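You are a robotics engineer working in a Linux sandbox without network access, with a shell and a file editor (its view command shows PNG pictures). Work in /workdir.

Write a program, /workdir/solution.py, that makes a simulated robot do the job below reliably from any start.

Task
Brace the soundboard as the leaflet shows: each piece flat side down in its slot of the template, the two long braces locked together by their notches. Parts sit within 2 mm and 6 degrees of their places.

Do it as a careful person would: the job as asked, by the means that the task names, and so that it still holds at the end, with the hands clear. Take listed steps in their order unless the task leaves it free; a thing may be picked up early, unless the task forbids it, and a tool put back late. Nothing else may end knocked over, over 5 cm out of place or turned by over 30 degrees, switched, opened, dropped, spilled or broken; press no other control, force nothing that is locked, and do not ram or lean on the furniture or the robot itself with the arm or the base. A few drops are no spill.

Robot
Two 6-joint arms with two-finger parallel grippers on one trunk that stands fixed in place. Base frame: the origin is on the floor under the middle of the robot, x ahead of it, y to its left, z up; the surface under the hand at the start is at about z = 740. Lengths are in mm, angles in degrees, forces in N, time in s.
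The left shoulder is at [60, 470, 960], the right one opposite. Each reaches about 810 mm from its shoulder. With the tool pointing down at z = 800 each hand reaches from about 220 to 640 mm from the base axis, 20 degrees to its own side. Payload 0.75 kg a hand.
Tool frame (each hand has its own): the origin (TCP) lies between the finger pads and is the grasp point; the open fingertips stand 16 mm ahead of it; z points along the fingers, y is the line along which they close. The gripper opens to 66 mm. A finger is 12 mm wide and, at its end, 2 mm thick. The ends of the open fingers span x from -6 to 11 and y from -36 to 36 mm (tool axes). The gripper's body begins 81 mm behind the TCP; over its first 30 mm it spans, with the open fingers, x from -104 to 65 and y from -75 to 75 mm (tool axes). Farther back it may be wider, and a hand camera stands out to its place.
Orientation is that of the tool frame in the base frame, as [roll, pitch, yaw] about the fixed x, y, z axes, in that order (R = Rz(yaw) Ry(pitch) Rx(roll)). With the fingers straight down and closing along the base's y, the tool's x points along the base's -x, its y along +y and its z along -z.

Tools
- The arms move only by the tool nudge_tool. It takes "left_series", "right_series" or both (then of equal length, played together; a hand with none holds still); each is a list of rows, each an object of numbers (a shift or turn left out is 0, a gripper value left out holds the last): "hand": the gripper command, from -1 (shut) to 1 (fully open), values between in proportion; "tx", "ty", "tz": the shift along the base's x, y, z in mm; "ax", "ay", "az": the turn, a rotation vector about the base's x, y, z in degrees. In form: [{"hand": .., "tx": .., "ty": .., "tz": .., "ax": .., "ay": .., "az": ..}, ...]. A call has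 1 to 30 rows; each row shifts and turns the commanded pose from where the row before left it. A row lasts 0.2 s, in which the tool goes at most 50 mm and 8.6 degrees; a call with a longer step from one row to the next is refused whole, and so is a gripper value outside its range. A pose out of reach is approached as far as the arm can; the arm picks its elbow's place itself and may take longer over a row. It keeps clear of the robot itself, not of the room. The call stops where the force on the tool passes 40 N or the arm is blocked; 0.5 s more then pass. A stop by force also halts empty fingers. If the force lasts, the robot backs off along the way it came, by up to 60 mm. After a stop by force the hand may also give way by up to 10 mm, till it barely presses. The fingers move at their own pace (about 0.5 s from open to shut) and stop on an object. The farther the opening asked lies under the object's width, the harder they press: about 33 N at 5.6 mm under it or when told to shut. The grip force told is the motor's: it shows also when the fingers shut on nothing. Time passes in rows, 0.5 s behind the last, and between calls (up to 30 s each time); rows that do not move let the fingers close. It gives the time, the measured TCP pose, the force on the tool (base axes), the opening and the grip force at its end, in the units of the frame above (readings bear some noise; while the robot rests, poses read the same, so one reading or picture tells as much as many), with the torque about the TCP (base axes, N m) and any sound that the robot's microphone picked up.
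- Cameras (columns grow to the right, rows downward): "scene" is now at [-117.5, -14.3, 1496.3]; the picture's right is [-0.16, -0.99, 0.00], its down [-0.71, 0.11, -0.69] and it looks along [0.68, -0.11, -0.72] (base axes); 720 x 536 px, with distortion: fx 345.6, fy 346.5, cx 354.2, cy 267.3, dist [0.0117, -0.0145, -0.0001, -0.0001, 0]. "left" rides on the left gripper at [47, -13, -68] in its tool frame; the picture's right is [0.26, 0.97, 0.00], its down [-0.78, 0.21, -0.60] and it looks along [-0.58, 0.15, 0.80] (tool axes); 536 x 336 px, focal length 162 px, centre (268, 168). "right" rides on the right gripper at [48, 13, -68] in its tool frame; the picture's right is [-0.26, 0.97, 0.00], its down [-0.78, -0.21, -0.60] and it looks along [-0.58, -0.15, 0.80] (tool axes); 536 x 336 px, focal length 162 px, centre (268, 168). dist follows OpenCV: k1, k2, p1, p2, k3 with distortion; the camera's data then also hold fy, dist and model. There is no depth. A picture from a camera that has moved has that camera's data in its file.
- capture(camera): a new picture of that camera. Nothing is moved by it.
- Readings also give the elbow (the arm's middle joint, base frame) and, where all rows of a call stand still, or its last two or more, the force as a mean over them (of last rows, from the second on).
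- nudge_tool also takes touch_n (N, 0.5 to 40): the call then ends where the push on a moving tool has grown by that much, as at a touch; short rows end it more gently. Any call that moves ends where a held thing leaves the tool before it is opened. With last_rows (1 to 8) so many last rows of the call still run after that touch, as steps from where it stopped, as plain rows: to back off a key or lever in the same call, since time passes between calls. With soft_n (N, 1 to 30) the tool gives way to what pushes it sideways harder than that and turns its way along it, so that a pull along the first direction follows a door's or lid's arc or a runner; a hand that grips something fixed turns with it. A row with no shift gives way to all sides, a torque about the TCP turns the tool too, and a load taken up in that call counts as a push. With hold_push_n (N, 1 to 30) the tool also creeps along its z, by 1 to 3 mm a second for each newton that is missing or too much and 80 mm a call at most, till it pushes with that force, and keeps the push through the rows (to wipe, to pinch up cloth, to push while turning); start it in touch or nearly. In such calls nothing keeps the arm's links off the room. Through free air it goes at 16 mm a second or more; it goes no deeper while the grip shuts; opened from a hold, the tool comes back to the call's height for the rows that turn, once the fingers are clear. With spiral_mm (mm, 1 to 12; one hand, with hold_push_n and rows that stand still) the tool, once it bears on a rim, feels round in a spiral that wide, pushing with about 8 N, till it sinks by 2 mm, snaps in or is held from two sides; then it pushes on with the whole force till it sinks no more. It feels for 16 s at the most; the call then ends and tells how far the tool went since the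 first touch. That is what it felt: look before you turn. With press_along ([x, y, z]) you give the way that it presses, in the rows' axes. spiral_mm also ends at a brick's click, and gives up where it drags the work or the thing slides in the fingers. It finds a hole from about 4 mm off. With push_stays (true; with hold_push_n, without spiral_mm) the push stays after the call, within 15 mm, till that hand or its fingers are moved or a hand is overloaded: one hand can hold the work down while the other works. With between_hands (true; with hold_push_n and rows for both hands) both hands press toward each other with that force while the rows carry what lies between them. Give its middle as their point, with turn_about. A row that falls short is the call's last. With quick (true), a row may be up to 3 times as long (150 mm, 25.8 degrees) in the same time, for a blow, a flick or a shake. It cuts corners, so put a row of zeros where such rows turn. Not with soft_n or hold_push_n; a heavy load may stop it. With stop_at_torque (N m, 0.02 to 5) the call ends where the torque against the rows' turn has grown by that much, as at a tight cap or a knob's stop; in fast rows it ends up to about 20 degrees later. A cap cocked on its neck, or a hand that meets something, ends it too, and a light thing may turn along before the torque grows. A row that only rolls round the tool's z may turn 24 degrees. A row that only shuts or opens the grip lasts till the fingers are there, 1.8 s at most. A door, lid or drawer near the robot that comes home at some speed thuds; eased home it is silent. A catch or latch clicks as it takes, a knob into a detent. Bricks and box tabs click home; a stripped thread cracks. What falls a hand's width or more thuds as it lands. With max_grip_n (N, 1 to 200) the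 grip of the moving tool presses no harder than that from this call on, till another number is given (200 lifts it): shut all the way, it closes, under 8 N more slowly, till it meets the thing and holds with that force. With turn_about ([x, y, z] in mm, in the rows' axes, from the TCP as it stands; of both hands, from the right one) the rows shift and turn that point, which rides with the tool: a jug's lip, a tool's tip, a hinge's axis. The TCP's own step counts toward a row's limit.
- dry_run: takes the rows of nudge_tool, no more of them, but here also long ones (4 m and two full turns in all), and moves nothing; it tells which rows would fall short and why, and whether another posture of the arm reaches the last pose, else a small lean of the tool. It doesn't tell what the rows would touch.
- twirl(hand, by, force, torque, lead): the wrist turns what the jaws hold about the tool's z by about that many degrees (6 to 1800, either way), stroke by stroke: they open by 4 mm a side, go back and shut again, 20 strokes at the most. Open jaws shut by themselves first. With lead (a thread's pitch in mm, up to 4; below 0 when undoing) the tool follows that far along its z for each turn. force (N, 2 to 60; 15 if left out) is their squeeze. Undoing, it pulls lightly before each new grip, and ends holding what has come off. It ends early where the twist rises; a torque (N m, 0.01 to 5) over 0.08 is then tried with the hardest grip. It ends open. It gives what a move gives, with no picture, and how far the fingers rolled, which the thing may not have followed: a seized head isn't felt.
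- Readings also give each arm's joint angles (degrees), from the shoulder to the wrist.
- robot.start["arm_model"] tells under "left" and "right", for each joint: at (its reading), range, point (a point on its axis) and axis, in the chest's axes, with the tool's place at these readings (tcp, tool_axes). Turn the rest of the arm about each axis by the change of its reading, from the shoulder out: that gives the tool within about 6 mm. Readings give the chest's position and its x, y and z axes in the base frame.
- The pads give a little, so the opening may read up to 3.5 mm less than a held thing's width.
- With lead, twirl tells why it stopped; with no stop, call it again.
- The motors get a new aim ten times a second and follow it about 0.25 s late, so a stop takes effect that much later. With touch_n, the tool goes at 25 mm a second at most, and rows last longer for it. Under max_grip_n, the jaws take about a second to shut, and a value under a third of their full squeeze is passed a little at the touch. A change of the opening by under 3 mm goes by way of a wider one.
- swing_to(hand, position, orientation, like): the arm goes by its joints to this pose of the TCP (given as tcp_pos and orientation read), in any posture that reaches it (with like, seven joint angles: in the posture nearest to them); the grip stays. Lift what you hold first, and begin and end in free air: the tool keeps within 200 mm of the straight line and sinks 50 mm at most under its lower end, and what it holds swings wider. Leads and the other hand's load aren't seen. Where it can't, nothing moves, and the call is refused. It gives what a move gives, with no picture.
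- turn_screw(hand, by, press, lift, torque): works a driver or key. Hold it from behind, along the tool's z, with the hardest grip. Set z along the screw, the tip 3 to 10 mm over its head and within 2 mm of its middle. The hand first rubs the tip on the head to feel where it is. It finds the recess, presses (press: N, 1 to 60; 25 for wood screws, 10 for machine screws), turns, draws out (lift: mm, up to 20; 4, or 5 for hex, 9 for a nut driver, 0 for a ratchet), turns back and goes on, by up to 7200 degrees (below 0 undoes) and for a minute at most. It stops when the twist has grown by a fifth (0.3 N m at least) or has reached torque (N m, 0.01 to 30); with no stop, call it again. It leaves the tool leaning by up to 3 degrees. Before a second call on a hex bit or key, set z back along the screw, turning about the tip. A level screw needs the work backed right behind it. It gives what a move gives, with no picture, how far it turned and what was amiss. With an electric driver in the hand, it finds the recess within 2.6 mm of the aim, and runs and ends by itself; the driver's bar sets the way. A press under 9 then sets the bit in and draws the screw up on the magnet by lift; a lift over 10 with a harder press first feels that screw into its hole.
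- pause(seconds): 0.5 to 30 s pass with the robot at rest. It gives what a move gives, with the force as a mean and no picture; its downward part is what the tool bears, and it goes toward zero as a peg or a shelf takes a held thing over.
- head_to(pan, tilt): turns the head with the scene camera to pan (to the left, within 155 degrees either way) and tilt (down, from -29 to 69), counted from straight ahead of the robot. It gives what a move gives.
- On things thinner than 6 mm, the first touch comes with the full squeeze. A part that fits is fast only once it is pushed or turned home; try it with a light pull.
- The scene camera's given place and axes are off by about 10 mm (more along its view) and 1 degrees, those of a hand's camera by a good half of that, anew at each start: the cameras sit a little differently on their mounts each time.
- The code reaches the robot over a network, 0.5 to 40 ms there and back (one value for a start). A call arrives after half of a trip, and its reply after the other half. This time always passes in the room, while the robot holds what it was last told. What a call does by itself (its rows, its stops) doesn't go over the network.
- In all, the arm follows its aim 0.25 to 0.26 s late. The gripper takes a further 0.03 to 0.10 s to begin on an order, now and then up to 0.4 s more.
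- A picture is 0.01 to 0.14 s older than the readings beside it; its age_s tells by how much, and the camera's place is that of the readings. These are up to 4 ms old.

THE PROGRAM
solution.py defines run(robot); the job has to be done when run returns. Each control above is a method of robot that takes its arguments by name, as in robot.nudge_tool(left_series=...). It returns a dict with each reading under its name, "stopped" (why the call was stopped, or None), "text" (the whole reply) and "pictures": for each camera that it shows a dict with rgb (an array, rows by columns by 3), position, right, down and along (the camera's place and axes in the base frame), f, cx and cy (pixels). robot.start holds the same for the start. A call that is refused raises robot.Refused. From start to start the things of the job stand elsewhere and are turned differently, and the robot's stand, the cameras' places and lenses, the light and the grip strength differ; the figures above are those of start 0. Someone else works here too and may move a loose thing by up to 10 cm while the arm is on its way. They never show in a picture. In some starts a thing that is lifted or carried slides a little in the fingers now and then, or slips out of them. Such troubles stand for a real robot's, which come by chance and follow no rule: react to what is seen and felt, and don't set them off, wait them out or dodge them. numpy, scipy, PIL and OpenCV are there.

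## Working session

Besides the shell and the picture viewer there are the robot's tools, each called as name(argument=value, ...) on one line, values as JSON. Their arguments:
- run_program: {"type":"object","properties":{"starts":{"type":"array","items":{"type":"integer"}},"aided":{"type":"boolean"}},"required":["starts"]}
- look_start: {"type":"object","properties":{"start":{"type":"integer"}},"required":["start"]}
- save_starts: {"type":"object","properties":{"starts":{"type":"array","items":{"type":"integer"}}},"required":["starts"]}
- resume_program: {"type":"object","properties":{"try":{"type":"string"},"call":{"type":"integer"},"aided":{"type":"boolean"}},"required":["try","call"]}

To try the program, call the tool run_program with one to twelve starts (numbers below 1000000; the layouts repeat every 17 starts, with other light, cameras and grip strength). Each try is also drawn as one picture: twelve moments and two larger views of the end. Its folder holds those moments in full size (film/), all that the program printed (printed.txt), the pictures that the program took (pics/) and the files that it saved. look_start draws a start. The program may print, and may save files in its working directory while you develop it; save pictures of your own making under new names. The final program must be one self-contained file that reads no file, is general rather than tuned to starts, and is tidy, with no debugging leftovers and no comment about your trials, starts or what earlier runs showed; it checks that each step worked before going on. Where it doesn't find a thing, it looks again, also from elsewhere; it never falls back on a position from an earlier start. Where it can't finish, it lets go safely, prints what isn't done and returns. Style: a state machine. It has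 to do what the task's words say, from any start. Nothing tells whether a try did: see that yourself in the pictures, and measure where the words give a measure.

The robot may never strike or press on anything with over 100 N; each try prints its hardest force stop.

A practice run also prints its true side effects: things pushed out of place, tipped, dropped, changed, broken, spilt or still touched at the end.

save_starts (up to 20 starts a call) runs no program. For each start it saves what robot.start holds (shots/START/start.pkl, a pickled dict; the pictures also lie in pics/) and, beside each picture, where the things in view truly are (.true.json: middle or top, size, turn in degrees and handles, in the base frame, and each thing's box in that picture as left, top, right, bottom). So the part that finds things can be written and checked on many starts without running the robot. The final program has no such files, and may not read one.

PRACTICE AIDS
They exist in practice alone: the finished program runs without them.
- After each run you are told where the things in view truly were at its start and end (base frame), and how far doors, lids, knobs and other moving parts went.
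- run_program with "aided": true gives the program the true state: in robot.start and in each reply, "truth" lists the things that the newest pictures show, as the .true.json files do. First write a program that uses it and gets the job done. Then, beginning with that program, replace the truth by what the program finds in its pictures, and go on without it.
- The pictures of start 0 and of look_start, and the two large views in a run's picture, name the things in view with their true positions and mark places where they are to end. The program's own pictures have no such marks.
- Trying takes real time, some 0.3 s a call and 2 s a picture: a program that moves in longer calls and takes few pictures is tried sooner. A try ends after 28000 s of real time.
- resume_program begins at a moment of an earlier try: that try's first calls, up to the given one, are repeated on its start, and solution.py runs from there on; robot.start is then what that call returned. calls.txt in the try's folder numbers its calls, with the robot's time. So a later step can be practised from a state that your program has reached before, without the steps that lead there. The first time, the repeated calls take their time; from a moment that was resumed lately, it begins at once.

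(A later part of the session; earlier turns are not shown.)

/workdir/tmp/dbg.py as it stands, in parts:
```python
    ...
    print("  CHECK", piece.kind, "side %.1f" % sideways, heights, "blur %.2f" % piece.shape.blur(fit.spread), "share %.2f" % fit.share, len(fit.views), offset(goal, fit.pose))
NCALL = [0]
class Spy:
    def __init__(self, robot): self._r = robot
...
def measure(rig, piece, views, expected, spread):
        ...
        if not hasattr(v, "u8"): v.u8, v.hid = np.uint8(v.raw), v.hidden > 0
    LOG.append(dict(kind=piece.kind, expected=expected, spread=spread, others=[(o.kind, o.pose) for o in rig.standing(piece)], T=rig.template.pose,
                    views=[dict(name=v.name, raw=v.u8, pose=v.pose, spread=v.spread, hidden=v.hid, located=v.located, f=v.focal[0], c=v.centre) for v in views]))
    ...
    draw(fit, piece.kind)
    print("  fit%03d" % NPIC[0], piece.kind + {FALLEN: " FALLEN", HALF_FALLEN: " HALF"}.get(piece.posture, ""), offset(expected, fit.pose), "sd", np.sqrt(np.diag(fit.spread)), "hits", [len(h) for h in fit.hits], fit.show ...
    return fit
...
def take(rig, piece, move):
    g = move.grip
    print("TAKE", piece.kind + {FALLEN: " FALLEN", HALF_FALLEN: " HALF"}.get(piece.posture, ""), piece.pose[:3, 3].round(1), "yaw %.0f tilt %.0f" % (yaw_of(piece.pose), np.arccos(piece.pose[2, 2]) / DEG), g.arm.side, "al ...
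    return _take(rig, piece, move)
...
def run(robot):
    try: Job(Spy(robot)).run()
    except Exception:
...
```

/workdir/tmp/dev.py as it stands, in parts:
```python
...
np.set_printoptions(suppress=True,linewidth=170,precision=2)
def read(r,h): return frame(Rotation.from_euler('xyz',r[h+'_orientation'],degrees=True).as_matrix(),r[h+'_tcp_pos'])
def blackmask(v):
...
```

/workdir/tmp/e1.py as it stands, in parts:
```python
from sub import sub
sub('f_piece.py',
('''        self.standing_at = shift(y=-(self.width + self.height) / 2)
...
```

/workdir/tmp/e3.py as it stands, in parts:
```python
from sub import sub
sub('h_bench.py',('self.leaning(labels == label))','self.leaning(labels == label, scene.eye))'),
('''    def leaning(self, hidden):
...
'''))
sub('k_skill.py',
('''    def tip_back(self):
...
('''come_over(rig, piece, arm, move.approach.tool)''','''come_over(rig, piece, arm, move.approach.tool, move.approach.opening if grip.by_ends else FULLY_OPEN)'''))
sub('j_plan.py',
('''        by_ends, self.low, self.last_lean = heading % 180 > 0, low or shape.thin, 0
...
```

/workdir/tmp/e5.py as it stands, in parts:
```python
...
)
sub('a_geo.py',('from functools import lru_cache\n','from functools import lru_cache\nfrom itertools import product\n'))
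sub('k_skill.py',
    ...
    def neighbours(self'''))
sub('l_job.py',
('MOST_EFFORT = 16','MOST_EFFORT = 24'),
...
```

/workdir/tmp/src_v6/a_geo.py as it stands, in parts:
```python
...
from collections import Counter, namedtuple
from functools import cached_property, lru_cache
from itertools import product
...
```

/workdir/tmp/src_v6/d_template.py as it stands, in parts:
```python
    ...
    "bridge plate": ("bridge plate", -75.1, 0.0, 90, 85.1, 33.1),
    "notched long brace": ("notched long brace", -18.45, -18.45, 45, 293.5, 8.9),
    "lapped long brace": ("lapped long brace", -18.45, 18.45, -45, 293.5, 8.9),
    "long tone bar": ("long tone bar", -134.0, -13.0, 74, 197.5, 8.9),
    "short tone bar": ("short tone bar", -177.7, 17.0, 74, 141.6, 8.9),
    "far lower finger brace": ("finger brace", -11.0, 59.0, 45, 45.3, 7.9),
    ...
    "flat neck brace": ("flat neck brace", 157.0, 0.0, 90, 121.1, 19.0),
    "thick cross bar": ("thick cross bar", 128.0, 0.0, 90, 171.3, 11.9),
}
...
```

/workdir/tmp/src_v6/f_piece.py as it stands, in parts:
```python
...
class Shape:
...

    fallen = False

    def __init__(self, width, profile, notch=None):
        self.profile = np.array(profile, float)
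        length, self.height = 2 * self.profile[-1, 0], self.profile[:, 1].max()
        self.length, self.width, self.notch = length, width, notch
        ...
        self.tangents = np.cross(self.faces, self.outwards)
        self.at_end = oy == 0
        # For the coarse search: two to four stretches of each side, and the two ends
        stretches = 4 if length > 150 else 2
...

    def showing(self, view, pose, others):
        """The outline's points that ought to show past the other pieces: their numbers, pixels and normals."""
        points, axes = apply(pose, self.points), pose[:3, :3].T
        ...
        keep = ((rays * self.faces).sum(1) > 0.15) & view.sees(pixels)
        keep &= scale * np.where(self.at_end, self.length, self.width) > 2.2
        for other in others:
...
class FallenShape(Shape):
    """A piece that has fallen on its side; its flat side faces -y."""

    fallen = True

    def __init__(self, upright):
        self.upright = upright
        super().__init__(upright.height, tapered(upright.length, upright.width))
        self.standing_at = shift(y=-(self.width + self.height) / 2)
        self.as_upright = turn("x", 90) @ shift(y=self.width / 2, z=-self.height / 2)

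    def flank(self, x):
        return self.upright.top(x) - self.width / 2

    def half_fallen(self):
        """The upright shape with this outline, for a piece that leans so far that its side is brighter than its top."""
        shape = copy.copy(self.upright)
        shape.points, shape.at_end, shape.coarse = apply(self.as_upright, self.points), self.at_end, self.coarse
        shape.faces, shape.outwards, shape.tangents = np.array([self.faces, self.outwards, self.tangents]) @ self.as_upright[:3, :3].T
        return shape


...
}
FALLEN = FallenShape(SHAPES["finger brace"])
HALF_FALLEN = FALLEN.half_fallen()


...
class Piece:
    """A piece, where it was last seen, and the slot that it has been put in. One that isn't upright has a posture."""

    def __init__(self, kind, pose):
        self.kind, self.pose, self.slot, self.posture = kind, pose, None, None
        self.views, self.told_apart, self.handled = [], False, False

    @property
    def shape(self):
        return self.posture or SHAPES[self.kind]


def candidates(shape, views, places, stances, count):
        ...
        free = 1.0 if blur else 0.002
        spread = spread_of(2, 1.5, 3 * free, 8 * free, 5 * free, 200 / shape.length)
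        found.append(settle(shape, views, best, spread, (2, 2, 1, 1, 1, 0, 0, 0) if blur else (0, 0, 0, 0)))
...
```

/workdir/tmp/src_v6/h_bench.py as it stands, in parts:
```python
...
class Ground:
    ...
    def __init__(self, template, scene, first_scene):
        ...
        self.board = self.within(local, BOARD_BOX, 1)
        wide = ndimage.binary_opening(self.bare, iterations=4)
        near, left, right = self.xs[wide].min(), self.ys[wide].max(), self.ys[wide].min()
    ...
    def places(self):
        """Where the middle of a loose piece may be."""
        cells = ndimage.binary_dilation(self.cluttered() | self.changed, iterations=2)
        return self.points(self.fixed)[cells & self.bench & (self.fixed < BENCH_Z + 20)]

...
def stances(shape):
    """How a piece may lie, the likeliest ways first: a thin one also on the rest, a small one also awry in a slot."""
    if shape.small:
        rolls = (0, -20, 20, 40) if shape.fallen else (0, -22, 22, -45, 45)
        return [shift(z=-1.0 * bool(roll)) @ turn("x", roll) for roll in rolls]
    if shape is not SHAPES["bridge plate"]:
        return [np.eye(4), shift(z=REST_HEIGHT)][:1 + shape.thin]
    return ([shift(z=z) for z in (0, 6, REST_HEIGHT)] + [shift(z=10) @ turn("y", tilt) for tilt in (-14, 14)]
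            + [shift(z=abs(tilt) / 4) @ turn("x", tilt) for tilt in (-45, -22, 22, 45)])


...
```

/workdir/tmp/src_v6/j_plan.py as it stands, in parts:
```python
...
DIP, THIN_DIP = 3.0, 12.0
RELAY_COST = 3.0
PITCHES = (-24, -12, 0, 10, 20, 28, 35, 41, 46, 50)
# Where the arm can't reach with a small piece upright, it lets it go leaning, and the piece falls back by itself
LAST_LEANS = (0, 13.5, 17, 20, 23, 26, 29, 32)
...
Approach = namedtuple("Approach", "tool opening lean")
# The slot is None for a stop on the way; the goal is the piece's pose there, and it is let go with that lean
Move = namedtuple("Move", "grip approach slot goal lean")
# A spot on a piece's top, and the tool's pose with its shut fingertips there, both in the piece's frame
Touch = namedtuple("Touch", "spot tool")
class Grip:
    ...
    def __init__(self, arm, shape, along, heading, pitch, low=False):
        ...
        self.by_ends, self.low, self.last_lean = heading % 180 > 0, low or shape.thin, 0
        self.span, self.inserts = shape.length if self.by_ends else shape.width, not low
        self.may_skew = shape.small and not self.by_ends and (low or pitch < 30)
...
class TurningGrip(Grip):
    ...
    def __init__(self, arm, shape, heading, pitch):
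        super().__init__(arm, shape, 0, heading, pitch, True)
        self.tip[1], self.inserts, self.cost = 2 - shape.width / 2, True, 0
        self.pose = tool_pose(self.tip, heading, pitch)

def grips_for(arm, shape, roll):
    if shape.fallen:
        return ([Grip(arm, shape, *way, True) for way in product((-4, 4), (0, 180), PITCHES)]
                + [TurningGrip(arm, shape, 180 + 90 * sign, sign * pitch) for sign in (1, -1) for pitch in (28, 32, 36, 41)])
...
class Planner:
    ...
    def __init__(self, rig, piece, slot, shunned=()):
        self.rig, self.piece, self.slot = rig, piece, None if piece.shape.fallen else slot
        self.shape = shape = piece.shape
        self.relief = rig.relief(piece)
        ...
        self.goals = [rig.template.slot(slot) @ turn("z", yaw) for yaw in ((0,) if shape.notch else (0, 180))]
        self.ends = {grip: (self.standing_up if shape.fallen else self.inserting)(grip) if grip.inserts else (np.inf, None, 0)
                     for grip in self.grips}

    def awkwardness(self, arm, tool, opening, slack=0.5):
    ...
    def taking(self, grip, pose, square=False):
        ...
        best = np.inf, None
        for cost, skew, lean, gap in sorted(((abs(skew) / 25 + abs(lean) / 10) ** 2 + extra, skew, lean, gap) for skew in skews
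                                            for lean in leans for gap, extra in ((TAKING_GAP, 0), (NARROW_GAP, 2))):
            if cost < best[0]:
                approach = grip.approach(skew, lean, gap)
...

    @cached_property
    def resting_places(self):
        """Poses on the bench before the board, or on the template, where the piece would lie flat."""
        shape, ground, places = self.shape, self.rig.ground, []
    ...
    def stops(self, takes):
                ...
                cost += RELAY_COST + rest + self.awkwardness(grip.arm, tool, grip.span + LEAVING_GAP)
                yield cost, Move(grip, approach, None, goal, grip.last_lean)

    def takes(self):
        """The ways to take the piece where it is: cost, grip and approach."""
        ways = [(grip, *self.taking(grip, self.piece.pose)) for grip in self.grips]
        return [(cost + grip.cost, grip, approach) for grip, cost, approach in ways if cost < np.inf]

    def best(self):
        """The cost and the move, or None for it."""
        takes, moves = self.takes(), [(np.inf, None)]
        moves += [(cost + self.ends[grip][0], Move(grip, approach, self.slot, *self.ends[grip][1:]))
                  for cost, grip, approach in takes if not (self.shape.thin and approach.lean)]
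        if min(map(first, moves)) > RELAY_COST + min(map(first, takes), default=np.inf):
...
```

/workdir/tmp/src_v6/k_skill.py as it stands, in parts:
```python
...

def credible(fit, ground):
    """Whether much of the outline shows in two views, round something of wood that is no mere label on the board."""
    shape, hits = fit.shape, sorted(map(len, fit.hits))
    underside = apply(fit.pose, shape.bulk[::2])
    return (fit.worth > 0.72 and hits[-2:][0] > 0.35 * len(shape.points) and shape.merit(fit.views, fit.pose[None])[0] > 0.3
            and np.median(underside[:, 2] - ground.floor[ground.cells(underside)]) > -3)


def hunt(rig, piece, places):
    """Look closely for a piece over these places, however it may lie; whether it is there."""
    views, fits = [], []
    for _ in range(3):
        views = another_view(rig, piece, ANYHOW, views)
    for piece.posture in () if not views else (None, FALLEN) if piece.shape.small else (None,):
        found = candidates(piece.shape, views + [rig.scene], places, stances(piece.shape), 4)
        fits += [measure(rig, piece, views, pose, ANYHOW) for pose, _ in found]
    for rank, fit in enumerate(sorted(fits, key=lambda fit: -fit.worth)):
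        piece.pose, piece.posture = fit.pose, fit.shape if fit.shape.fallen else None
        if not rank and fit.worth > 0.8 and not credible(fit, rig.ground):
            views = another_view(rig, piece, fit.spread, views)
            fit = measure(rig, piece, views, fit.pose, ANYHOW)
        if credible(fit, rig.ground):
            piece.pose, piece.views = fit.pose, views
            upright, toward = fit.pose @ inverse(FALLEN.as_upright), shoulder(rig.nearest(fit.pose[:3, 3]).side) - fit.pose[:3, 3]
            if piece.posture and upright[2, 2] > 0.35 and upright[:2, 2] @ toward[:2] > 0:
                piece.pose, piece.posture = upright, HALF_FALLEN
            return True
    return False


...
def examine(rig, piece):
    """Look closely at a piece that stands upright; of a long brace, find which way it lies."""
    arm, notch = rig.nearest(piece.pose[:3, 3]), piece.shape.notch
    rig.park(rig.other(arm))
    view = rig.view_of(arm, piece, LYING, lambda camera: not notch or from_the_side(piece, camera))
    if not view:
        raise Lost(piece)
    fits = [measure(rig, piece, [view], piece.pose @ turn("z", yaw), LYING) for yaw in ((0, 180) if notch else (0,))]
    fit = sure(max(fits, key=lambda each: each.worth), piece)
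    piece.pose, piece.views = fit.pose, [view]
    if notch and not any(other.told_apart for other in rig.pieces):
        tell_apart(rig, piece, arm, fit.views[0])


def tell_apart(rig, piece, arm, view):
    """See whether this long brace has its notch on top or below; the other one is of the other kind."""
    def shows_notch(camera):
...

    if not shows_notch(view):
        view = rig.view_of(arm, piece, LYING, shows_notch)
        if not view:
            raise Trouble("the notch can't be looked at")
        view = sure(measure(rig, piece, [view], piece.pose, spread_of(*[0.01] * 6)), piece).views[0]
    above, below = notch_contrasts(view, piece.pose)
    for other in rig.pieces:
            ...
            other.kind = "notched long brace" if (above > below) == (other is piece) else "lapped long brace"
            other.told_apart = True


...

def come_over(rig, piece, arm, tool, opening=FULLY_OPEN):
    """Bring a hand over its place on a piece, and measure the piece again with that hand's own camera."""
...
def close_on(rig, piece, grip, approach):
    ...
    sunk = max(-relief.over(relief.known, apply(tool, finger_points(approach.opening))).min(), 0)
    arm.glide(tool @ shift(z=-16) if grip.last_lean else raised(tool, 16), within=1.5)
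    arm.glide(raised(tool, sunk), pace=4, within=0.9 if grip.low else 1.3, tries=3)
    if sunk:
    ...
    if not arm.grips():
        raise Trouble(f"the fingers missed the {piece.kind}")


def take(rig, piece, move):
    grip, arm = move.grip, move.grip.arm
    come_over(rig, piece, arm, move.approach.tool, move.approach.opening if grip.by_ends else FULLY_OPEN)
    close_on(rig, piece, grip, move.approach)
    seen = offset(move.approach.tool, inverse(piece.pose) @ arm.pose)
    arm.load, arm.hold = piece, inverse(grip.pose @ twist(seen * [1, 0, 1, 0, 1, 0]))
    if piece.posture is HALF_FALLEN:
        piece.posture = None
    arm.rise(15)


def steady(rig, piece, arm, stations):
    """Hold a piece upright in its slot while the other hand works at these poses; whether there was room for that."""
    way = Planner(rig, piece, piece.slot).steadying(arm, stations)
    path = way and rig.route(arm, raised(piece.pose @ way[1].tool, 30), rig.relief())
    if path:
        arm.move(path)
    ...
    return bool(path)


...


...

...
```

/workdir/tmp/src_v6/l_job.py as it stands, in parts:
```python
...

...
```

```bash
cd /workdir/tmp; cat sub.py; cat > e40.py <<'E'
from sub import sub
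sub('f_piece.py',
('''    fallen = False

    def __init__(self, width, profile, notch=None):
        self.profile = np.array(profile, float)
''','''    fallen, as_upright = False, np.eye(4)

    def __init__(self, width, profile, notch=None):
        self.plain, self.postures, self.profile = self, [self], np.array(profile, float)
'''),
('''        self.at_end = oy == 0
''','''        self.at_end, self.inner = oy == 0, np.zeros(len(x), bool)
'''),
('''    def showing(self, view, pose, others):
''','''    def outlined(self, postures):
        """This shape for a piece that leans: known by the outline round the upper faces of these postures of it."""
        shape, frames = copy.copy(self), [inverse(self.as_upright) @ each.as_upright for each in postures]
        shape.postures, shape.at_end = postures, np.concatenate([each.at_end for each in postures])
        shape.points = np.vstack([apply(pose, each.points) for pose, each in zip(frames, postures)])
        shape.faces, shape.outwards, shape.tangents = np.hstack([
            np.array([each.faces, each.outwards, each.tangents]) @ pose[:3, :3].T for pose, each in zip(frames, postures)])
        shape.inner = (shape.outwards @ np.array(frames)[:, :3, 2].T > 0.7).any(1)
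        coarse = np.vstack([each.coarse + i * len(postures[0].points) for i, each in enumerate(postures)])
        shape.coarse = coarse[~shape.inner[coarse].any(1)]
        return shape

    def showing(self, view, pose, others):
'''),
('''        keep &= scale * np''','''        keep &= ~self.inner | ((rays * self.outwards).sum(1) < 0.1)
        keep &= scale * np'''),
('''    """A piece that has fallen on its side; its flat side faces -y."""

    fallen = True

    def __init__(self, upright):
        self.upright = upright
''','''    """A piece that has fallen on one side or the other (way 1 or -1); its flat side faces -y."""

    fallen = True

    def __init__(self, upright, way):
        self.upright, self.way = upright, way
'''),
('''        self.as_upright = turn("x", 90) @''','''        self.as_upright = turn("z", 90 - 90 * way) @ turn("x", 90) @'''),
('''        return self.upright.top(x) - self.width / 2

    def half_fallen(self):
        """The upright shape with this outline, for a piece that leans so far that its side is brighter than its top."""
        shape = copy.copy(self.upright)
        shape.points, shape.at_end, shape.coarse = apply(self.as_upright, self.points), self.at_end, self.coarse
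        shape.faces, shape.outwards, shape.tangents = np.array([self.faces, self.outwards, self.tangents]) @ self.as_upright[:3, :3].T
        return shape
''','''        return self.upright.top(self.way * x) - self.width / 2
'''),
('''FALLEN = FallenShape(SHAPES["finger brace"])
HALF_FALLEN = FALLEN.half_fallen()
''','''FALLEN = {kind: [] if shape.thin else [FallenShape(shape, way) for way in (1, -1)] for kind, shape in SHAPES.items()}


def looks(kind):
    """The shapes that a piece may show: upright, fallen, or leaning halfway with two faces alike."""
    upright = SHAPES[kind]
    fallen = FALLEN[kind][:upright.yaws // 180]
    return [upright, *fallen, *(shape.outlined([upright, shape]) for shape in fallen)]
'''),
('''    """A piece, where it was last seen, and the slot that it has been put in. One that isn't upright has a posture."""

    def __init__(self, kind, pose):
        self.kind, self.pose, self.slot, self.posture = kind, pose, None, None
        self.views, self.told_apart, self.handled = [], False, False

    @property
    def shape(self):
        return self.posture or SHAPES[self.kind]
''','''    """A piece, where and in what shape it was last seen, and the slot that it has been put in."""

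    def __init__(self, kind, pose):
        self.kind, self.shape, self.pose, self.slot = kind, SHAPES[kind], pose, None
        self.views, self.told_apart, self.handled = [], False, False

    def lies_as(self, fit, foot):
        """Take on a fitted pose. Up to a steep lean toward an arm's foot, the piece counts as upright."""
        upright = fit.pose @ inverse(fit.shape.as_upright)
        favour = 0.58 if upright[:2, 2] @ (foot - upright[:3, 3])[:2] > 0 else -0.2
        shape = max([SHAPES[self.kind], *FALLEN[self.kind]], key=lambda each: (upright @ each.as_upright)[2, 2] - favour * each.fallen)
        self.shape, self.pose = shape.outlined(fit.shape.postures), upright @ shape.as_upright
'''),
('''8 * free, 5 * free, 200''','''8 * free, min(5, 420 / shape.length) * free, 200'''),
)
sub('h_bench.py',
('''        cells = ndimage.binary_dilation(self.cluttered() | self.changed, iterations=2)
        return self.points(self.fixed)[cells & self.bench''','''        cluttered, changed = (ndimage.binary_dilation(cells, iterations=2) for cells in (self.cluttered(), self.changed))
        return self.points(self.fixed)[(cluttered & ~self.board | changed) & self.bench'''),
('''    """How a piece may lie, the likeliest ways first: a thin one also on the rest, a small one also awry in a slot."""
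    if shape.small:
        rolls = (0, -20, 20, 40) if shape.fallen else (0, -22, 22, -45, 45)
        return [shift(z=-1.0 * bool(roll)) @ turn("x", roll) for roll in rolls]
    if shape is not SHAPES["bridge plate"]:
        return [np.eye(4), shift(z=REST_HEIGHT)][:1 + shape.thin]
    return ([shift(z=z) for z in (0, 6, REST_HEIGHT)] + [shift(z=10) @ turn("y", tilt) for tilt in (-14, 14)]
            + [shift(z=abs(tilt) / 4) @ turn("x", tilt) for tilt in (-45, -22, 22, 45)])
''','''    """How a piece may lie, the likeliest ways first: flat, on or across other things, or awry in a slot."""
    if shape.thin:
        return ([shift(z=z) for z in (0, REST_HEIGHT, 6)]
                + [shift(z=10) @ turn("y", rise / shape.length / DEG) for rise in (-20, 20)]
                + [shift(z=abs(roll) * shape.width / 128) @ turn("x", roll) for roll in (-45, -22, 22, 45)])
    rolls = (25, 38, 50) if shape.postures[1:] else (0, -20, 20, 40) if shape.fallen else (0, -22, 22, -45, 45)
    slotted = [shift(z=-1.0 * bool(roll)) @ turn("x", roll) for roll in rolls]
    if shape.postures[1:]:
        return slotted
    rises = ((6, 0), (6, -12), (6, 12)) if shape.small else product((5, 12), (0, -12, 12, -25, 25))
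    return slotted + [shift(z=z) @ turn("y", rise / shape.length / DEG) for z, rise in rises]
'''),
)
sub('j_plan.py',
('''# The slot is None for a stop on the way; the goal is the piece's pose there, and it is let go with that lean
Move = namedtuple("Move", "grip approach slot goal lean")
''','''# Where a move ends, the piece's pose there, and the lean that it is let go with
End = Enum("End", "SLOT STOP OTHER_HAND")
Move = namedtuple("Move", "grip approach end goal lean")
'''),
('''def grips_for(arm, shape, roll):
    if shape.fallen:
''','''class PassingGrip(Grip):
    """A long fallen piece is held by its top and its flat side, for the other hand to take it by its sides."""

    def __init__(self, arm, shape, along, heading, pitch):
        super().__init__(arm, shape, along, heading, pitch, True)
        self.finishes = True


def grips_for(arm, shape, roll):
    if shape.fallen and not shape.small:
        alongs = (-5, 48, 85) if shape.upright.notch else (shape.upright.profile[2, 0] - 7) * np.array([-1, 1])
        return [PassingGrip(arm, shape, *way) for way in product(shape.way * np.array(alongs), (0, 180), PITCHES)]
    if shape.fallen:
'''),
('self.span, self.inserts = shape','self.span, self.finishes = shape'),
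('self.tip[1], self.inserts, self.cost','self.tip[1], self.finishes, self.cost'),
('''        self.rig, self.piece, self.slot = rig, piece, None if piece.shape.fallen else slot
''','''        self.rig, self.piece = rig, piece
'''),
('''        self.ends = {grip: (self.standing_up if shape.fallen else self.inserting)(grip) if grip.inserts else (np.inf, None, 0)
                     for grip in self.grips}
''','''        self.end, ending = ((End.SLOT, self.inserting) if not shape.fallen else (End.STOP, self.standing_up) if shape.small
                            else (End.OTHER_HAND, self.holding_out))
        self.ends = {grip: ending(grip) if grip.finishes else (np.inf, None, 0) for grip in self.grips}
'''),
('''        for cost, skew, lean, gap in sorted(((abs(skew) / 25 + abs(lean) / 10) ** 2 + extra, skew, lean, gap) for skew in skews
                                            for lean in leans for gap, extra in ((TAKING_GAP, 0), (NARROW_GAP, 2))):
''','''        slants = {lean: abs(lean) / 10 if shape.thin else np.hypot(lean, lean + roll) / 14 for lean in leans}
        for cost, skew, lean, gap in sorted(((abs(skew) / 25 + slants[lean]) ** 2 + extra, skew, lean, gap) for skew in skews
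                                            for lean in leans for gap, extra in ((TAKING_GAP, 0), (NARROW_GAP, 2))):
'''),
('''    @cached_property
    def resting_places(self):
''','''    def holding_out(self, grip):
        """The least cost of holding a fallen piece out between the arms, half turned, its pose there, and no lean."""
        goals = [flat_pose(x, 0, MEETING_HEIGHT, 90 - 90 * SIDE[grip.arm.side]) @ turn("x", 45) for x in (400, 350, 450)]
        return min(((self.awkwardness(grip.arm, goal @ grip.pose, grip.span), goal, 0) for goal in goals), key=first)

    @cached_property
    def resting_places(self):
'''),
('RELAY_COST = 3.0\n','RELAY_COST = 3.0\nMEETING_HEIGHT = 820.0\n'),
('Move(grip, approach, None, goal, grip.last_lean)','Move(grip, approach, End.STOP, goal, grip.last_lean)'),
('''    def takes(self):
        """The ways to take the piece where it is: cost, grip and approach."""
        ways = [(grip, *self.taking(grip, self.piece.pose)) for grip in self.grips]
        return [(cost + grip.cost, grip, approach) for grip, cost, approach in ways if cost < np.inf]

    def best(self):
        """The cost and the move, or None for it."""
        takes, moves = self.takes(), [(np.inf, None)]
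        moves += [(cost + self.ends[grip][0], Move(grip, approach, self.slot, *self.ends[grip][1:]))
''','''    def takes(self, giver=None):
        """The ways to take the piece where it is, which may be in a hand: cost, grip and approach."""
        grips = self.grips
        if giver:
            held_at = apply(inverse(self.piece.pose) @ giver.pose, FINGERTIP)[0]
            grips = [grip for grip in grips if grip.arm is not giver and abs(grip.along - held_at) > 32]
        ways = [(grip, *self.taking(grip, self.piece.pose, bool(giver))) for grip in grips]
        return [(cost + grip.cost, grip, approach) for grip, cost, approach in ways if cost < np.inf]

    def best(self, giver=None):
        """The cost and the move, or None for it."""
        takes, moves = self.takes(giver), [(np.inf, None)]
        moves += [(cost + self.ends[grip][0], Move(grip, approach, self.end, *self.ends[grip][1:]))
'''),
)
sub('a_geo.py',('from functools','from enum import Enum\nfrom functools'))
sub('k_skill.py',
('''def credible(fit, ground):
    """Whether much of the outline shows in two views, round something of wood that is no mere label on the board."""
    shape, hits = fit.shape, sorted(map(len, fit.hits))
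    underside = apply(fit.pose, shape.bulk[::2])
    return (fit.worth > 0.72 and hits[-2:][0] > 0.35 * len(shape.points) and shape.merit(fit.views, fit.pose[None])[0] > 0.3
            and np.median(underside[:, 2] - ground.floor[ground.cells(underside)]) > -3)
''','''def credible(fit, relief):
    """Whether much of the outline shows in two views, round something of wood that stands out from all that is known."""
    shape, hits, ground = fit.shape, sorted(map(len, fit.hits)), relief.ground
    core = apply(fit.pose, shape.bulk.reshape(-1, 2, 3).mean(1) * [1, 0.4, 1])
    heights = np.where(relief.known > ground.fixed, relief.known, ground.floor)
    return (fit.worth > 0.72 and hits[-2:][0] > 0.35 * len(shape.plain.points)
            and shape.merit(fit.views, fit.pose[None])[0] > 0.3 and np.percentile(relief.over(heights, core), 35) > -0.8)
'''),
('''    views, fits = [], []
    for _ in range(3):
        views = another_view(rig, piece, ANYHOW, views)
    for piece.posture in () if not views else (None, FALLEN) if piece.shape.small else (None,):
        found = candidates(piece.shape, views + [rig.scene], places, stances(piece.shape), 4)
        fits += [measure(rig, piece, views, pose, ANYHOW) for pose, _ in found]
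    for rank, fit in enumerate(sorted(fits, key=lambda fit: -fit.worth)):
        piece.pose, piece.posture = fit.pose, fit.shape if fit.shape.fallen else None
        if not rank and fit.worth > 0.8 and not credible(fit, rig.ground):
            views = another_view(rig, piece, fit.spread, views)
            fit = measure(rig, piece, views, fit.pose, ANYHOW)
        if credible(fit, rig.ground):
            piece.pose, piece.views = fit.pose, views
            upright, toward = fit.pose @ inverse(FALLEN.as_upright), shoulder(rig.nearest(fit.pose[:3, 3]).side) - fit.pose[:3, 3]
            if piece.posture and upright[2, 2] > 0.35 and upright[:2, 2] @ toward[:2] > 0:
                piece.pose, piece.posture = upright, HALF_FALLEN
            return True
    return False
''','''    views, fits, relief, before = [], [], rig.relief(piece), (piece.shape, piece.pose)
    for _ in range(3):
        views = another_view(rig, piece, ANYHOW, views)
    for piece.shape in looks(piece.kind) if views else ():
        found = candidates(piece.shape, views + [rig.scene], places, stances(piece.shape), 4)
        fits += [measure(rig, piece, views, pose, ANYHOW) for pose, merit in found if merit > 0.15]
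    for rank, fit in enumerate(sorted(fits, key=lambda fit: -fit.worth)):
        piece.shape, piece.pose = fit.shape, fit.pose
        if not rank and fit.worth > 0.8 and not credible(fit, relief):
            views = another_view(rig, piece, fit.spread, views)
            fit = measure(rig, piece, views, fit.pose, ANYHOW)
        if credible(fit, relief):
            piece.lies_as(fit, shoulder(rig.nearest(fit.pose[:3, 3]).side))
            piece.views = views
            return True
    piece.shape, piece.pose = before
    return False
'''),
('''    """Look closely at a piece that stands upright; of a long brace, find which way it lies."""
    arm, notch = rig.nearest(piece.pose[:3, 3]), piece.shape.notch
    rig.park(rig.other(arm))
    view = rig.view_of(arm, piece, LYING, lambda camera: not notch or from_the_side(piece, camera))
    if not view:
        raise Lost(piece)
    fits = [measure(rig, piece, [view], piece.pose @ turn("z", yaw), LYING) for yaw in ((0, 180) if notch else (0,))]
    fit = sure(max(fits, key=lambda each: each.worth), piece)
    piece.pose, piece.views = fit.pose, [view]
    if notch and not any(other.told_apart for other in rig.pieces):
        tell_apart(rig, piece, arm, fit.views[0])


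def tell_apart(rig, piece, arm, view):
''','''    """Look closely at a piece, and find which way a long brace lies; whether it lies about as was thought."""
    arm, notch = rig.nearest(piece.pose[:3, 3]), piece.shape.notch
    rig.park(rig.other(arm))
    view = rig.view_of(arm, piece, LYING, lambda camera: not notch or from_the_side(piece, camera))
    if not view:
        return False
    fits = [measure(rig, piece, [view], piece.pose @ turn("z", yaw), LYING) for yaw in ((0, 180) if notch else (0,))]
    fit = max(fits, key=lambda each: each.worth)
    if fit.share > 0.82:
        piece.pose, piece.views = fit.pose, [view]
    return fit.share > 0.82


def tell_apart(rig, piece):
'''),
('''    if not shows_notch(view):
        view = rig.view_of(arm, piece, LYING, shows_notch)
        if not view:
            raise Trouble("the notch can't be looked at")
        view = sure(measure(rig, piece, [view], piece.pose, spread_of(*[0.01] * 6)), piece).views[0]
''','''    view = next(filter(shows_notch, piece.views), None) or rig.view_of(rig.nearest(piece.pose[:3, 3]), piece, LYING, shows_notch)
    if not view:
        raise Trouble("the notch can't be looked at")
    view = sure(measure(rig, piece, [view], piece.pose, spread_of(*[0.01] * 6)), piece).views[0]
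'''),
('''            other.told_apart = True
''','''            other.shape, other.told_apart = SHAPES[other.kind], True
'''),
('''def come_over(rig''','''def backed(tool, distance):
    """The tool that far back from its place, as near to straight up as the lean of its fingers allows."""
    return shift(*distance * unit(-DOWN - tool[2, 1] * tool[:3, 1])) @ tool


def come_over(rig'''),
('''    arm.glide(tool @ shift(z=-16) if grip.last_lean else raised(tool, 16), within=1.5)
''','''    arm.glide(backed(tool, 16), within=1.5)
'''),
('''        raise Trouble(f"the fingers missed the {piece.kind}")


def take(rig, piece, move):
    grip, arm = move.grip, move.grip.arm
    come_over(rig, piece, arm, move.approach.tool, move.approach.opening if grip.by_ends else FULLY_OPEN)
    close_on(rig, piece, grip, move.approach)
    seen = offset(move.approach.tool, inverse(piece.pose) @ arm.pose)
    arm.load, arm.hold = piece, inverse(grip.pose @ twist(seen * [1, 0, 1, 0, 1, 0]))
    if piece.posture is HALF_FALLEN:
        piece.posture = None
    arm.rise(15)
''','''        raise Trouble(f"the fingers missed the {piece.kind}")
    seen = offset(approach.tool, inverse(piece.pose) @ arm.pose)
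    arm.hold = inverse(grip.pose @ twist(seen * [1, 0, 1, 0, 1, 0]))


def take(rig, piece, move):
    grip, arm = move.grip, move.grip.arm
    come_over(rig, piece, arm, move.approach.tool, move.approach.opening if grip.by_ends else FULLY_OPEN)
    close_on(rig, piece, grip, move.approach)
    arm.load, piece.shape = piece, piece.shape.plain
    arm.rise(15)


def hand_over(rig, move, slot):
    """Hold a fallen piece out for the other hand, which takes it by its sides; gives that hand's move."""
    giver, taker, piece = move.grip.arm, rig.other(move.grip.arm), move.grip.arm.load
    rig.park(taker)
    rig.travel(giver, move.goal @ inverse(giver.hold))
    inspect(rig, giver)
    upright = Piece(piece.kind, piece.pose @ inverse(piece.shape.as_upright))
    move = Planner(rig, upright, slot).best(giver)[1]
    if not move:
        raise Trouble(f"the {taker.side} hand can't take the {piece.kind} over")
    rig.travel(taker, backed(upright.pose @ move.approach.tool, 45))
    taker.adopt(rig.look(taker))
    try:
        close_on(rig, upright, move.grip, move.approach)
        taker.load, giver.load, piece.shape = piece, None, upright.shape
    finally:
        empty = giver if taker.load else taker
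        empty.set_fingers(piece.shape.height + 2 * TAKING_GAP)
        empty.glide(empty.pose @ shift(z=-45), pace=4)
        empty.set_fingers(FULLY_OPEN)
    return move
'''),
('''        piece.pose, piece.posture = move.goal @ piece.shape.standing_at, None
''','''        piece.pose, piece.shape = move.goal @ piece.shape.standing_at, SHAPES[piece.kind]
'''),
('''        let_go(arm, self.goal)
        withdraw(arm, self.last_lean)
''','''        let_go(arm, self.goal)
        if self.last_lean:
            arm.set_fingers(arm.span + TAKING_GAP + 3)
        withdraw(arm, self.last_lean)
'''),
)
sub('l_job.py',
('''        self.rig.pieces += [piece for piece in survey(self.rig.scene, self.missing(), self.unexplained())
                            if all(norm((piece.pose - other.pose)[:2, 3]) > 12 for other in self.lost)]
''','''        for piece in survey(self.rig.scene, self.missing(), self.unexplained()):
            if all(norm((piece.pose - lost.pose)[:2, 3]) > 12 for lost in self.lost):
                self.note(piece)
'''),
('''    def unexplained(self):
''','''    def note(self, piece):
        self.rig.pieces.append(piece)
        piece.handled = any(lost.handled and lost.kind == piece.kind for lost in self.lost)

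    def unexplained(self):
'''),
('''            piece = Piece(kind, shift(*places.mean(0)))
            if hunt(self.rig, piece, places):
                self.rig.pieces.append(piece)
                self.piece, piece.handled = piece, any(lost.handled for lost in self.lost)
                self.lost = [lost for lost in self.lost if not lost.handled]
                return self.examine if piece.shape.notch else self.plan
''','''            x, y = np.linalg.eigh(np.cov(places[:, :2].T))[1][:, 1]
            piece = Piece(kind, flat_pose(*places.mean(0), np.arctan2(y, x) / DEG))
            if hunt(self.rig, piece, places):
                self.note(piece)
                self.piece, self.lost = piece, [lost for lost in self.lost if not lost.handled]
                return self.identify
'''),
('''        if not piece.shape.thin:
            examine(rig, piece)
        elif not hunt(rig, piece, rig.ground.about(piece.pose[:3, 3], 28)):
            raise Lost(piece)
        return self.plan if piece.kind == SLOTS[self.open_slots()[0]][0] else self.choose
''','''        if (piece.shape.thin or not examine(rig, piece)) and not hunt(rig, piece, rig.ground.about(piece.pose[:3, 3], 28)):
            raise Lost(piece)
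        return self.identify

    def identify(self):
        if self.piece.shape.notch and not any(piece.told_apart for piece in self.rig.pieces):
            tell_apart(self.rig, self.piece)
        return self.plan if self.piece.kind == SLOTS[self.open_slots()[0]][0] else self.choose
'''),
('''        self.piece.handled, self.goal = True, self.move.goal
        self.attempts = self.presses = 0
        return self.insert if self.move.slot else self.set_down
''','''        self.piece.handled, self.attempts, self.presses = True, 0, 0
        return self.carry

    def carry(self):
        self.goal = self.move.goal
        return {End.SLOT: self.insert, End.STOP: self.set_down, End.OTHER_HAND: self.hand_over}[self.move.end]

    def hand_over(self):
        self.move = hand_over(self.rig, self.move, self.open_slots()[0])
        return self.carry
'''),
('again = self.move.slot and','again = self.move.end is End.SLOT and'),
('''        move = Planner(rig, self.piece, self.open_slots()[0], self.shunned).aside(self.move) if self.move.slot else None
''','''        move = self.move.end is not End.STOP and Planner(rig, self.piece, self.open_slots()[0], self.shunned).aside(self.move)
'''),
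('''            move = self.move._replace(slot=None, goal=raised(pose, -relief.over(relief.known, apply(pose, self.piece.shape.bulk)).min()))
''','''            height = relief.over(relief.known, apply(pose, self.piece.shape.bulk)).min()
            move = self.move._replace(end=End.STOP, goal=raised(pose, -height))
'''),
)
E
python e40.py
python - <<'E'
s=open('/workdir/tmp/dbg.py').read()
s=s.replace('piece.kind + {FALLEN: " FALLEN", HALF_FALLEN: " HALF"}.get(piece.posture, "")','label(piece)')
s=s.replace('move.slot or move.goal[:3, 3].round()','(JOB[0].open_slots()[0] if move.end is End.SLOT else "%s %s" % (move.end.name, move.goal[:3, 3].round()))')
s=s.replace('NCALL = [0]\n','NCALL = [0]; JOB = []\ndef label(piece): return piece.kind + " FALLEN" * piece.shape.fallen + "".join(" side" if p.fallen else " top" for p in piece.shape.postures) * (piece.shape.postures != [piece.shape.plain])\n')
s=s.replace('    try: Job(Spy(robot)).run()','    try: JOB.append(Job(Spy(robot))); JOB[0].run()')
s=s.replace('LOG.append(dict(kind=piece.kind,','LOG.append(dict(kind=piece.kind, label=label(piece), way=getattr(piece.shape, "way", 0),')
open('/workdir/tmp/dbg.py','w').write(s)
E
bash build.sh; grep -n "posture\b\|\.slot\b" ../src/*.py | grep -v "piece.slot\|template.slot" ; cat t18.py; cat exp7.py
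```

```text
def sub(p,*pairs):
    p='/workdir/'+(p if '/' in p else 'src/'+p); s=open(p).read()
    for a,b in pairs:
        assert a in s,(p,a); s=s.replace(a,b)
    open(p,'w').write(s)
../src/f_piece.py:182:        self.kind, self.shape, self.pose, self.slot = kind, SHAPES[kind], pose, None
from dev import *
TP=pickle.load(open('TP.pkl','rb'))
class R: pass
for s in (list(map(int,sys.argv[1:])) or range(17)):
    r=R(); r.start=st=pickle.load(open(f'../shots/{s}/start.pkl','rb')); rig=Rig(r)
    pic=st['pictures']['scene']; v=View('scene',pic,given_pose(pic),None); rig.template=T=Template.search(v)
    v.hidden=shadow(v,rig.arms[0].parts()+rig.arms[1].parts())
    rig.ground=G=Ground(T,v,v); G.bare|=(G.xs<T.pose[0,3]-168)|(G.ys>T.pose[1,3]+262)
    tr=json.load(open(f'../shots/{s}/pics/000_scene.true.json'))['things']
    rig.pieces=[Piece(t['name'],flat_pose(*t['centre'][:2],t['centre'][2]-t['size'][2]/2,t['yaw'])) for t in tr if t['name'] in SHAPES]
    for p in rig.pieces: p.pose[2,3]=max(p.pose[2,3],740)
    print('start',s,T.pose[:2,3].round(),'front',round(G.xs[G.bench].min()-T.pose[0,3]))
    for name,(kind,*_) in SLOTS.items():
        out=[]; t0=time.time()
        for leg in range(3):
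            ps=[p for p in rig.pieces if p.kind==kind and not p.slot]
            if not ps: break
            p=ps[0] if leg==0 else p
            cost,m=Planner(rig,p,name).best()
            if not m:
                pl=Planner(rig,p,name); out.append('NONE at %s yaw %.0f; takes %d ends %d rests %d reach %s'%(p.pose[:3,3].round(),yaw_of(p.pose),sum(pl.taking(g,p.pose)[0]<np.inf for g in pl.grips),sum(e[0]<np.inf for e in pl.ends.values()),len(list(pl.resting_places())),
                   [round(max(g.arm.solve(p.pose@g.pose)[1] for g in pl.grips if g.arm is a),1) for a in rig.arms])+' bench y %s'%[G.ys[G.bench].min(),G.ys[G.bench].max()]); p.slot=name; p.pose=T.slot(name); break
            g=m.grip; sk=offset(g.pose,m.approach.tool)[3:]
            out.append('%s a%d h%d p%d sk%d%s c%.1f'%(g.arm.side[0],g.along,g.heading,g.pitch,norm(sk),(' lean%d'%m.lean if m.lean else '') if m.slot else ' ->'+str((inverse(T.pose)@m.goal)[:2,3].round()),cost))
            p.pose=m.goal
            if m.slot: p.slot=name; break
        if out and ((len(out)>1 and 'lapped' not in name) or 'NONE' in out[0] or 'lean' in out[0] or 'sk0' not in out[0]): print('   %-24s'%name,' | '.join(out),'%.1fs'%(time.time()-t0))

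TRIAL = [0]; TOPPLED = [False]; RNG = [None]
def tip_back(self):
    arm = self.arm
    if TRIAL[0] == 3 and not TOPPLED[0]:
        TOPPLED[0] = True; far = RNG[0].choice([6, 8, 11])
        print("NOTE topple", far)
        arm.ease(); let_go(arm, self.goal)
        arm.glide(raised(arm.slid(arm.pose, far * self.across), 2), pace=2)
        arm.glide(arm.pose @ shift(z=-12), pace=2)
        return
    push = RNG[0].choice([0, 1.5, 3])
    print("NOTE push", push, "lean", self.lean)
    arm.ease(DOWN + push * self.across)
    debug("eased", self.rig, arm, self.goal)
    let_go(arm, self.goal)
    arm.glide(arm.pose @ shift(z=-12), pace=2)
Insertion.tip_back = tip_back
_check = Job.check
def check(self):
    nxt = _check(self)
    if self.piece and self.piece.slot:
        TRIAL[0] += 1
        print("NOTE trial done", TRIAL[0])
        if TRIAL[0] >= 4: return self.finish
        self.piece.slot = None
        move = Planner(self.rig, self.piece, ONLY[0]).aside()
        self.move = move
        take(self.rig, self.piece, move); set_down(self.rig, move)
        self.piece.slot = "used"
        return self.survey
    return nxt
Job.check = check
def choose(self):
    far = [p for p in self.rig.pieces if p.pose[0, 3] > 740 and p.kind == "finger brace" and not p.slot]
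    if far: self.piece = far[0]; return self.examine
    return _choose(self)
Job.choose = choose
_run = run
def run(robot):
    RNG[0] = np.random.default_rng(int(robot.start["pictures"]["scene"]["rgb"].sum()))
    _run(robot)
Job.review = Job.survey
MOST_EFFORT = 10
```

```bash
cd /workdir/tmp; python - <<'E'
from sub import sub
sub('j_plan.py',('np.hypot(lean, lean + roll) / 14','np.hypot(lean, lean + roll * (not grip.by_ends)) / 14'))
E
cat > t53.py <<'E'
from off import *
import glob
def offhunt(run,n,kind=None,centre=None,radius=28,pic_out=None,scene=1):
    rig,piece,e=rebuild(run,n,scene); V=[mkview(d) for d in e['views']][:3]
    if kind: piece.kind=kind
    places=rig.ground.about(np.array(centre) if centre is not None else e['expected'][:3,3],radius)
    fits=[]; relief=rig.relief(piece)
    for i,piece.shape in enumerate(looks(piece.kind)):
        t=time.time(); found=candidates(piece.shape,V+[rig.scene],places,stances(piece.shape),4); t1=time.time()
        f=[measure(rig,piece,V,p,ANYHOW) for p,m in found if m>0.15]
        print(i,'%.1f+%.1fs'%(t1-t,time.time()-t1),['%.2f'%m for _,m in found],['%.2f%s'%(x.worth,'*'*int(credible(x,relief))) for x in f]); fits+=f
    if not fits: return
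    best=max(fits,key=lambda f:f.worth); u=best.pose@inverse(best.shape.as_upright)
    print('best',u[:3,3],'yaw %.0f roll %.0f'%(yaw_of(u),np.degrees(np.arctan2(u[2,1],u[2,2]))),[len(h) for h in best.hits],best.shown)
    piece.lies_as(best,shoulder(rig.nearest(best.pose[:3,3]).side))
    return rig,piece,best
if __name__=='__main__':
    for run,n in (('022_start151',86),('022_start151',147),('022_start142',1)):
        print(run,n); r=offhunt(run,n)
        if r and n==86:
            rig,piece,best=r; c,m=Planner(rig,piece,'far upper finger brace').best(); g=m.grip
            print(c,piece.shape.fallen,g.arm.side,g.along,g.heading,g.pitch,m.approach.lean,m.end,m.lean)
    print('148'); offhunt('022_start148',116,centre=(517,268,740))
E
python t53.py
```

```text
022_start151 86
0 0.9+0.8s ['0.61', '0.60', '0.42', '0.38'] ['0.50', '0.50', '0.42', '0.72']
1 1.5+0.8s ['0.58', '0.56', '0.54', '0.47'] ['0.55', '0.50', '0.52', '0.54']
2 1.0+0.8s ['0.68', '0.67', '0.44', '0.40'] ['0.94*', '0.95*', '0.47', '0.28']
best [ 606.93 -155.3   757.58] yaw 91 roll -62 [41, 68, 58] [41, 68, 63]
10.901330227331712 False right 0 90 28 0 End.STOP 0
022_start151 147
0 0.9+0.6s ['0.35', '0.34', '0.33', '0.32'] ['0.73', '0.50', '0.84', '0.83']
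1 1.7+0.8s ['0.35', '0.28', '0.27', '0.23'] ['0.67', '0.44', '0.42', '0.71']
2 1.0+1.0s ['0.25', '0.25', '0.22', '0.20'] ['0.12', '0.08', '0.24', '0.28']
best [576.69  58.33 759.02] yaw 166 roll 12 [27, 25, 0] [35, 25, 0]
022_start142 1
0 1.0+0.3s ['0.69', '0.68', '0.67', '0.34'] ['0.88', '0.88', '0.88', '0.33']
best [ 407.16 -122.13  747.57] yaw 90 roll -1 [105, 104, 104] [116, 116, 116]
148
0 12.1+1.3s ['0.30', '0.28', '0.26', '0.25'] ['0.20', '0.34', '0.38', '0.34']
1 9.1+1.1s ['0.24', '0.23', '0.22', '0.19'] ['0.33', '0.33', '0.22', '0.21']
2 9.0+0.5s ['0.49', '0.49', '0.24', '0.18'] ['0.97*', '0.97*', '0.73*', '0.15']
3 2.0+1.5s ['0.22', '0.21', '0.19', '0.16'] ['0.09', '0.06', '0.04', '0.19']
4 2.0+1.4s ['0.26', '0.23', '0.22', '0.20'] ['0.27', '0.06', '0.05', '0.06']
best [511.36 283.02 744.23] yaw 9 roll 90 [221, 172, 207] [225, 177, 211]
```

```bash
cd /workdir/tmp; cat > t54.py <<'E'
from off import *
import glob
kinds=[k for k,*_ in SLOTS.values()]
for d in sorted(glob.glob('../runs/022_start*')+glob.glob('../runs/020_start*')+glob.glob('../runs/018_start*')):
    run=d.split('/')[-1]; s=int(run.split('start')[1])
    rig,piece,e=rebuild(run,1,0)
    tr=[t for t in json.load(open(f'../shots/{s%17}/pics/000_scene.true.json'))['things'] if t['name'] in SHAPES]
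    found=survey(rig.scene,kinds,rig.ground.places()); out=[]
    for p in found:
        dist=min([norm(p.pose[:2,3]-t['centre'][:2]) for t in tr if t['name'].split()[-2:]==p.kind.split()[-2:]]+[999])
        if dist>25: out.append('%s %d'%(p.kind,dist))
    miss=list((Counter(kinds)-Counter(p.kind for p in found)).elements())
    if out or miss: print(run,s%17,'off',out,'missing',miss)
E
python t54.py
```

```text
Still running in the background as job /tmp/bash_jobs.1000/7027d0372b6b (pid 11532).
```

```bash
cd /workdir/tmp; cat > t55.py <<'E'
from dev import *
class R: pass
class Giver: pass
rng=np.random.default_rng(0)
for s in map(int,sys.argv[1:]):
    r=R(); r.start=st=pickle.load(open(f'../shots/{s}/start.pkl','rb')); rig=Rig(r)
    pic=st['pictures']['scene']; v=View('scene',pic,given_pose(pic),None); rig.template=T=Template.search(v)
    v.hidden=shadow(v,rig.arms[0].parts()+rig.arms[1].parts())
    rig.ground=G=Ground(T,v,v); G.bare|=(G.xs<T.pose[0,3]-168)|(G.ys>T.pose[1,3]+190)
    for kind in ('notched long brace','lapped long brace','long tone bar','short tone bar','thick cross bar'):
        for trial in range(2):
            sh=FALLEN[kind][rng.integers(2)]
            pose=T.pose@flat_pose(rng.uniform(-60,60),rng.uniform(-60,60),2.8,rng.uniform(0,360)) if trial else flat_pose(rng.uniform(420,560),T.pose[1,3]+rng.uniform(400,450),740,rng.uniform(0,360))
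            p=Piece(kind,pose); p.shape=sh; rig.pieces=[p]; t0=time.time()
            c,m=Planner(rig,p,kind).best()
            if not m: print(s,kind,'NONE',pose[:3,3]); continue
            g=m.grip; out='%s a%d h%d p%d %s x%d c%.1f'%(g.arm.side[0],g.along,g.heading,g.pitch,m.end.name,m.goal[0,3],c)
            if m.end is End.OTHER_HAND:
                A=g.arm; tool=m.goal@g.pose; q=A.joints(tool); rig.reading=dict(st); rp=forward(A.side,q)
                rig.reading.update({A.side+'_joint angles':np.insert(q,2,0),A.side+'_tcp_pos':rp[:3,3],A.side+'_orientation':Rotation.from_matrix(rp[:3,:3]).as_euler('xyz',True),A.side+'_opening':g.span})
                A.load=p; A.hold=inverse(g.pose); up=Piece(kind,m.goal@inverse(sh.as_upright))
                c2,m2=Planner(rig,up,kind).best(A)
                if m2:
                    g2=m2.grip; B=g2.arm; t2=up.pose@m2.approach.tool; A.load=None
                    pts=np.vstack([finger_points(m2.approach.opening),body_points(B.side)]); gap=A.solid().query(apply(t2,pts))[0].min()
                    out+=' q%s | a%d h%d p%d %s c%.1f gap %.0f q%s'%(q.round(),g2.along*sh.way,g2.heading,g2.pitch,m2.end.name,c2,gap,B.joints(t2).round())
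                else: out+=' | NONE'
                A.load=None; rig.reading=st
            print(s,kind[:9],re.sub(r'\.? +',' ',out) if (re:=__import__('re')) else 0,'%.0fs'%(time.time()-t0))
E
timeout 550 python t55.py 0 14; cat /tmp/bash_jobs.1000/7027d0372b6b/stdout
```

```text
0 notched l l a-48 h180 p0 OTHER_HAND x450 c2.2 q[36 51 64 51 48 6.] | a0 h0 p0 SLOT c11.1 gap 24 q[39 44 77 56 41 1.] 0s
0 notched l r a5 h0 p0 OTHER_HAND x450 c1.9 q[38 44 77 56 42 0.] | a40 h180 p10 STOP c15.2 gap 8 q[39 45 77 56 31 1.] 1s
0 lapped lo l a-48 h180 p0 OTHER_HAND x450 c1.9 q[36 51 64 51 48 6.] | a0 h0 p0 STOP c15.1 gap 24 q[39 44 77 56 41 1.] 0s
0 lapped lo l a-85 h180 p-24 OTHER_HAND x350 c3.6 q[35 59 51 52 75 9.] | a0 h0 p-12 STOP c15.5 gap 39 q[44 38 90 62 47 -4.] 0s
0 long tone l a-49 h180 p0 OTHER_HAND x450 c1.9 q[36 51 64 51 48 6.] | a0 h0 p0 STOP c15.0 gap 26 q[39 44 78 56 41 1.] 1s
0 long tone r a49 h0 p0 OTHER_HAND x450 c2.0 q[36 51 64 51 48 6.] | a-12 h180 p10 SLOT c11.9 gap 33 q[43 38 89 65 25 -7.] 0s
0 short ton l a-24 h180 p0 OTHER_HAND x450 c1.8 q[37 47 72 54 44 2.] | a12 h180 p0 STOP c15.3 gap 16 q[40 43 81 58 40 -1.] 0s
0 short ton r a24 h0 p-12 OTHER_HAND x450 c2.4 q[35 56 56 51 63 8.] | a-12 h0 p10 SLOT c11.8 gap 26 q[43 38 89 65 25 -7.] 0s
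0 thick cro l a-36 h180 p0 OTHER_HAND x450 c1.9 q[36 49 68 52 46 4.] | a0 h180 p0 SLOT c11.1 gap 13 q[39 44 77 56 41 1.] 0s
0 thick cro r a-36 h0 p0 OTHER_HAND x450 c2.8 q[41 39 88 62 37 -5.] | a0 h180 p0 STOP c14.7 gap 13 q[39 44 77 56 41 1.] 0s
14 notched l l a48 h180 p-24 OTHER_HAND x450 c4.3 q[37 53 64 54 70 4.] | a0 h180 p0 STOP c16.0 gap 8 q[39 44 77 56 41 1.] 0s
14 notched l r a-5 h0 p20 STOP x372 c7.2 0s
14 lapped lo l a5 h180 p-12 OTHER_HAND x450 c2.6 q[36 50 66 53 58 4.] | a40 h0 p0 STOP c16.5 gap 20 q[42 39 87 62 36 -4.] 0s
14 lapped lo l a-85 h180 p-24 OTHER_HAND x350 c4.1 q[35 59 51 52 75 9.] | a0 h0 p-12 STOP c16.3 gap 39 q[44 38 90 62 47 -4.] 0s
14 long tone l a-49 h180 p0 OTHER_HAND x450 c2.4 q[36 51 64 51 48 6.] | a0 h180 p0 STOP c15.1 gap 26 q[39 44 78 56 41 1.] 1s
14 long tone l a-49 h0 p20 STOP x374 c7.5 0s
14 short ton l a-24 h180 p0 OTHER_HAND x450 c2.2 q[37 47 72 54 44 2.] | a12 h0 p0 STOP c15.3 gap 16 q[40 43 81 58 40 -1.] 1s
14 short ton l a-24 h0 p28 STOP x374 c8.0 0s
14 thick cro l a-36 h180 p0 OTHER_HAND x450 c1.9 q[36 49 68 52 46 4.] | a0 h0 p0 SLOT c11.2 gap 13 q[39 44 77 56 41 1.] 0s
14 thick cro r a36 h0 p10 OTHER_HAND x450 c2.9 q[39 44 79 57 31 -1.] | a0 h180 p0 STOP c14.7 gap 8 q[39 44 77 56 41 1.] 0s
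```

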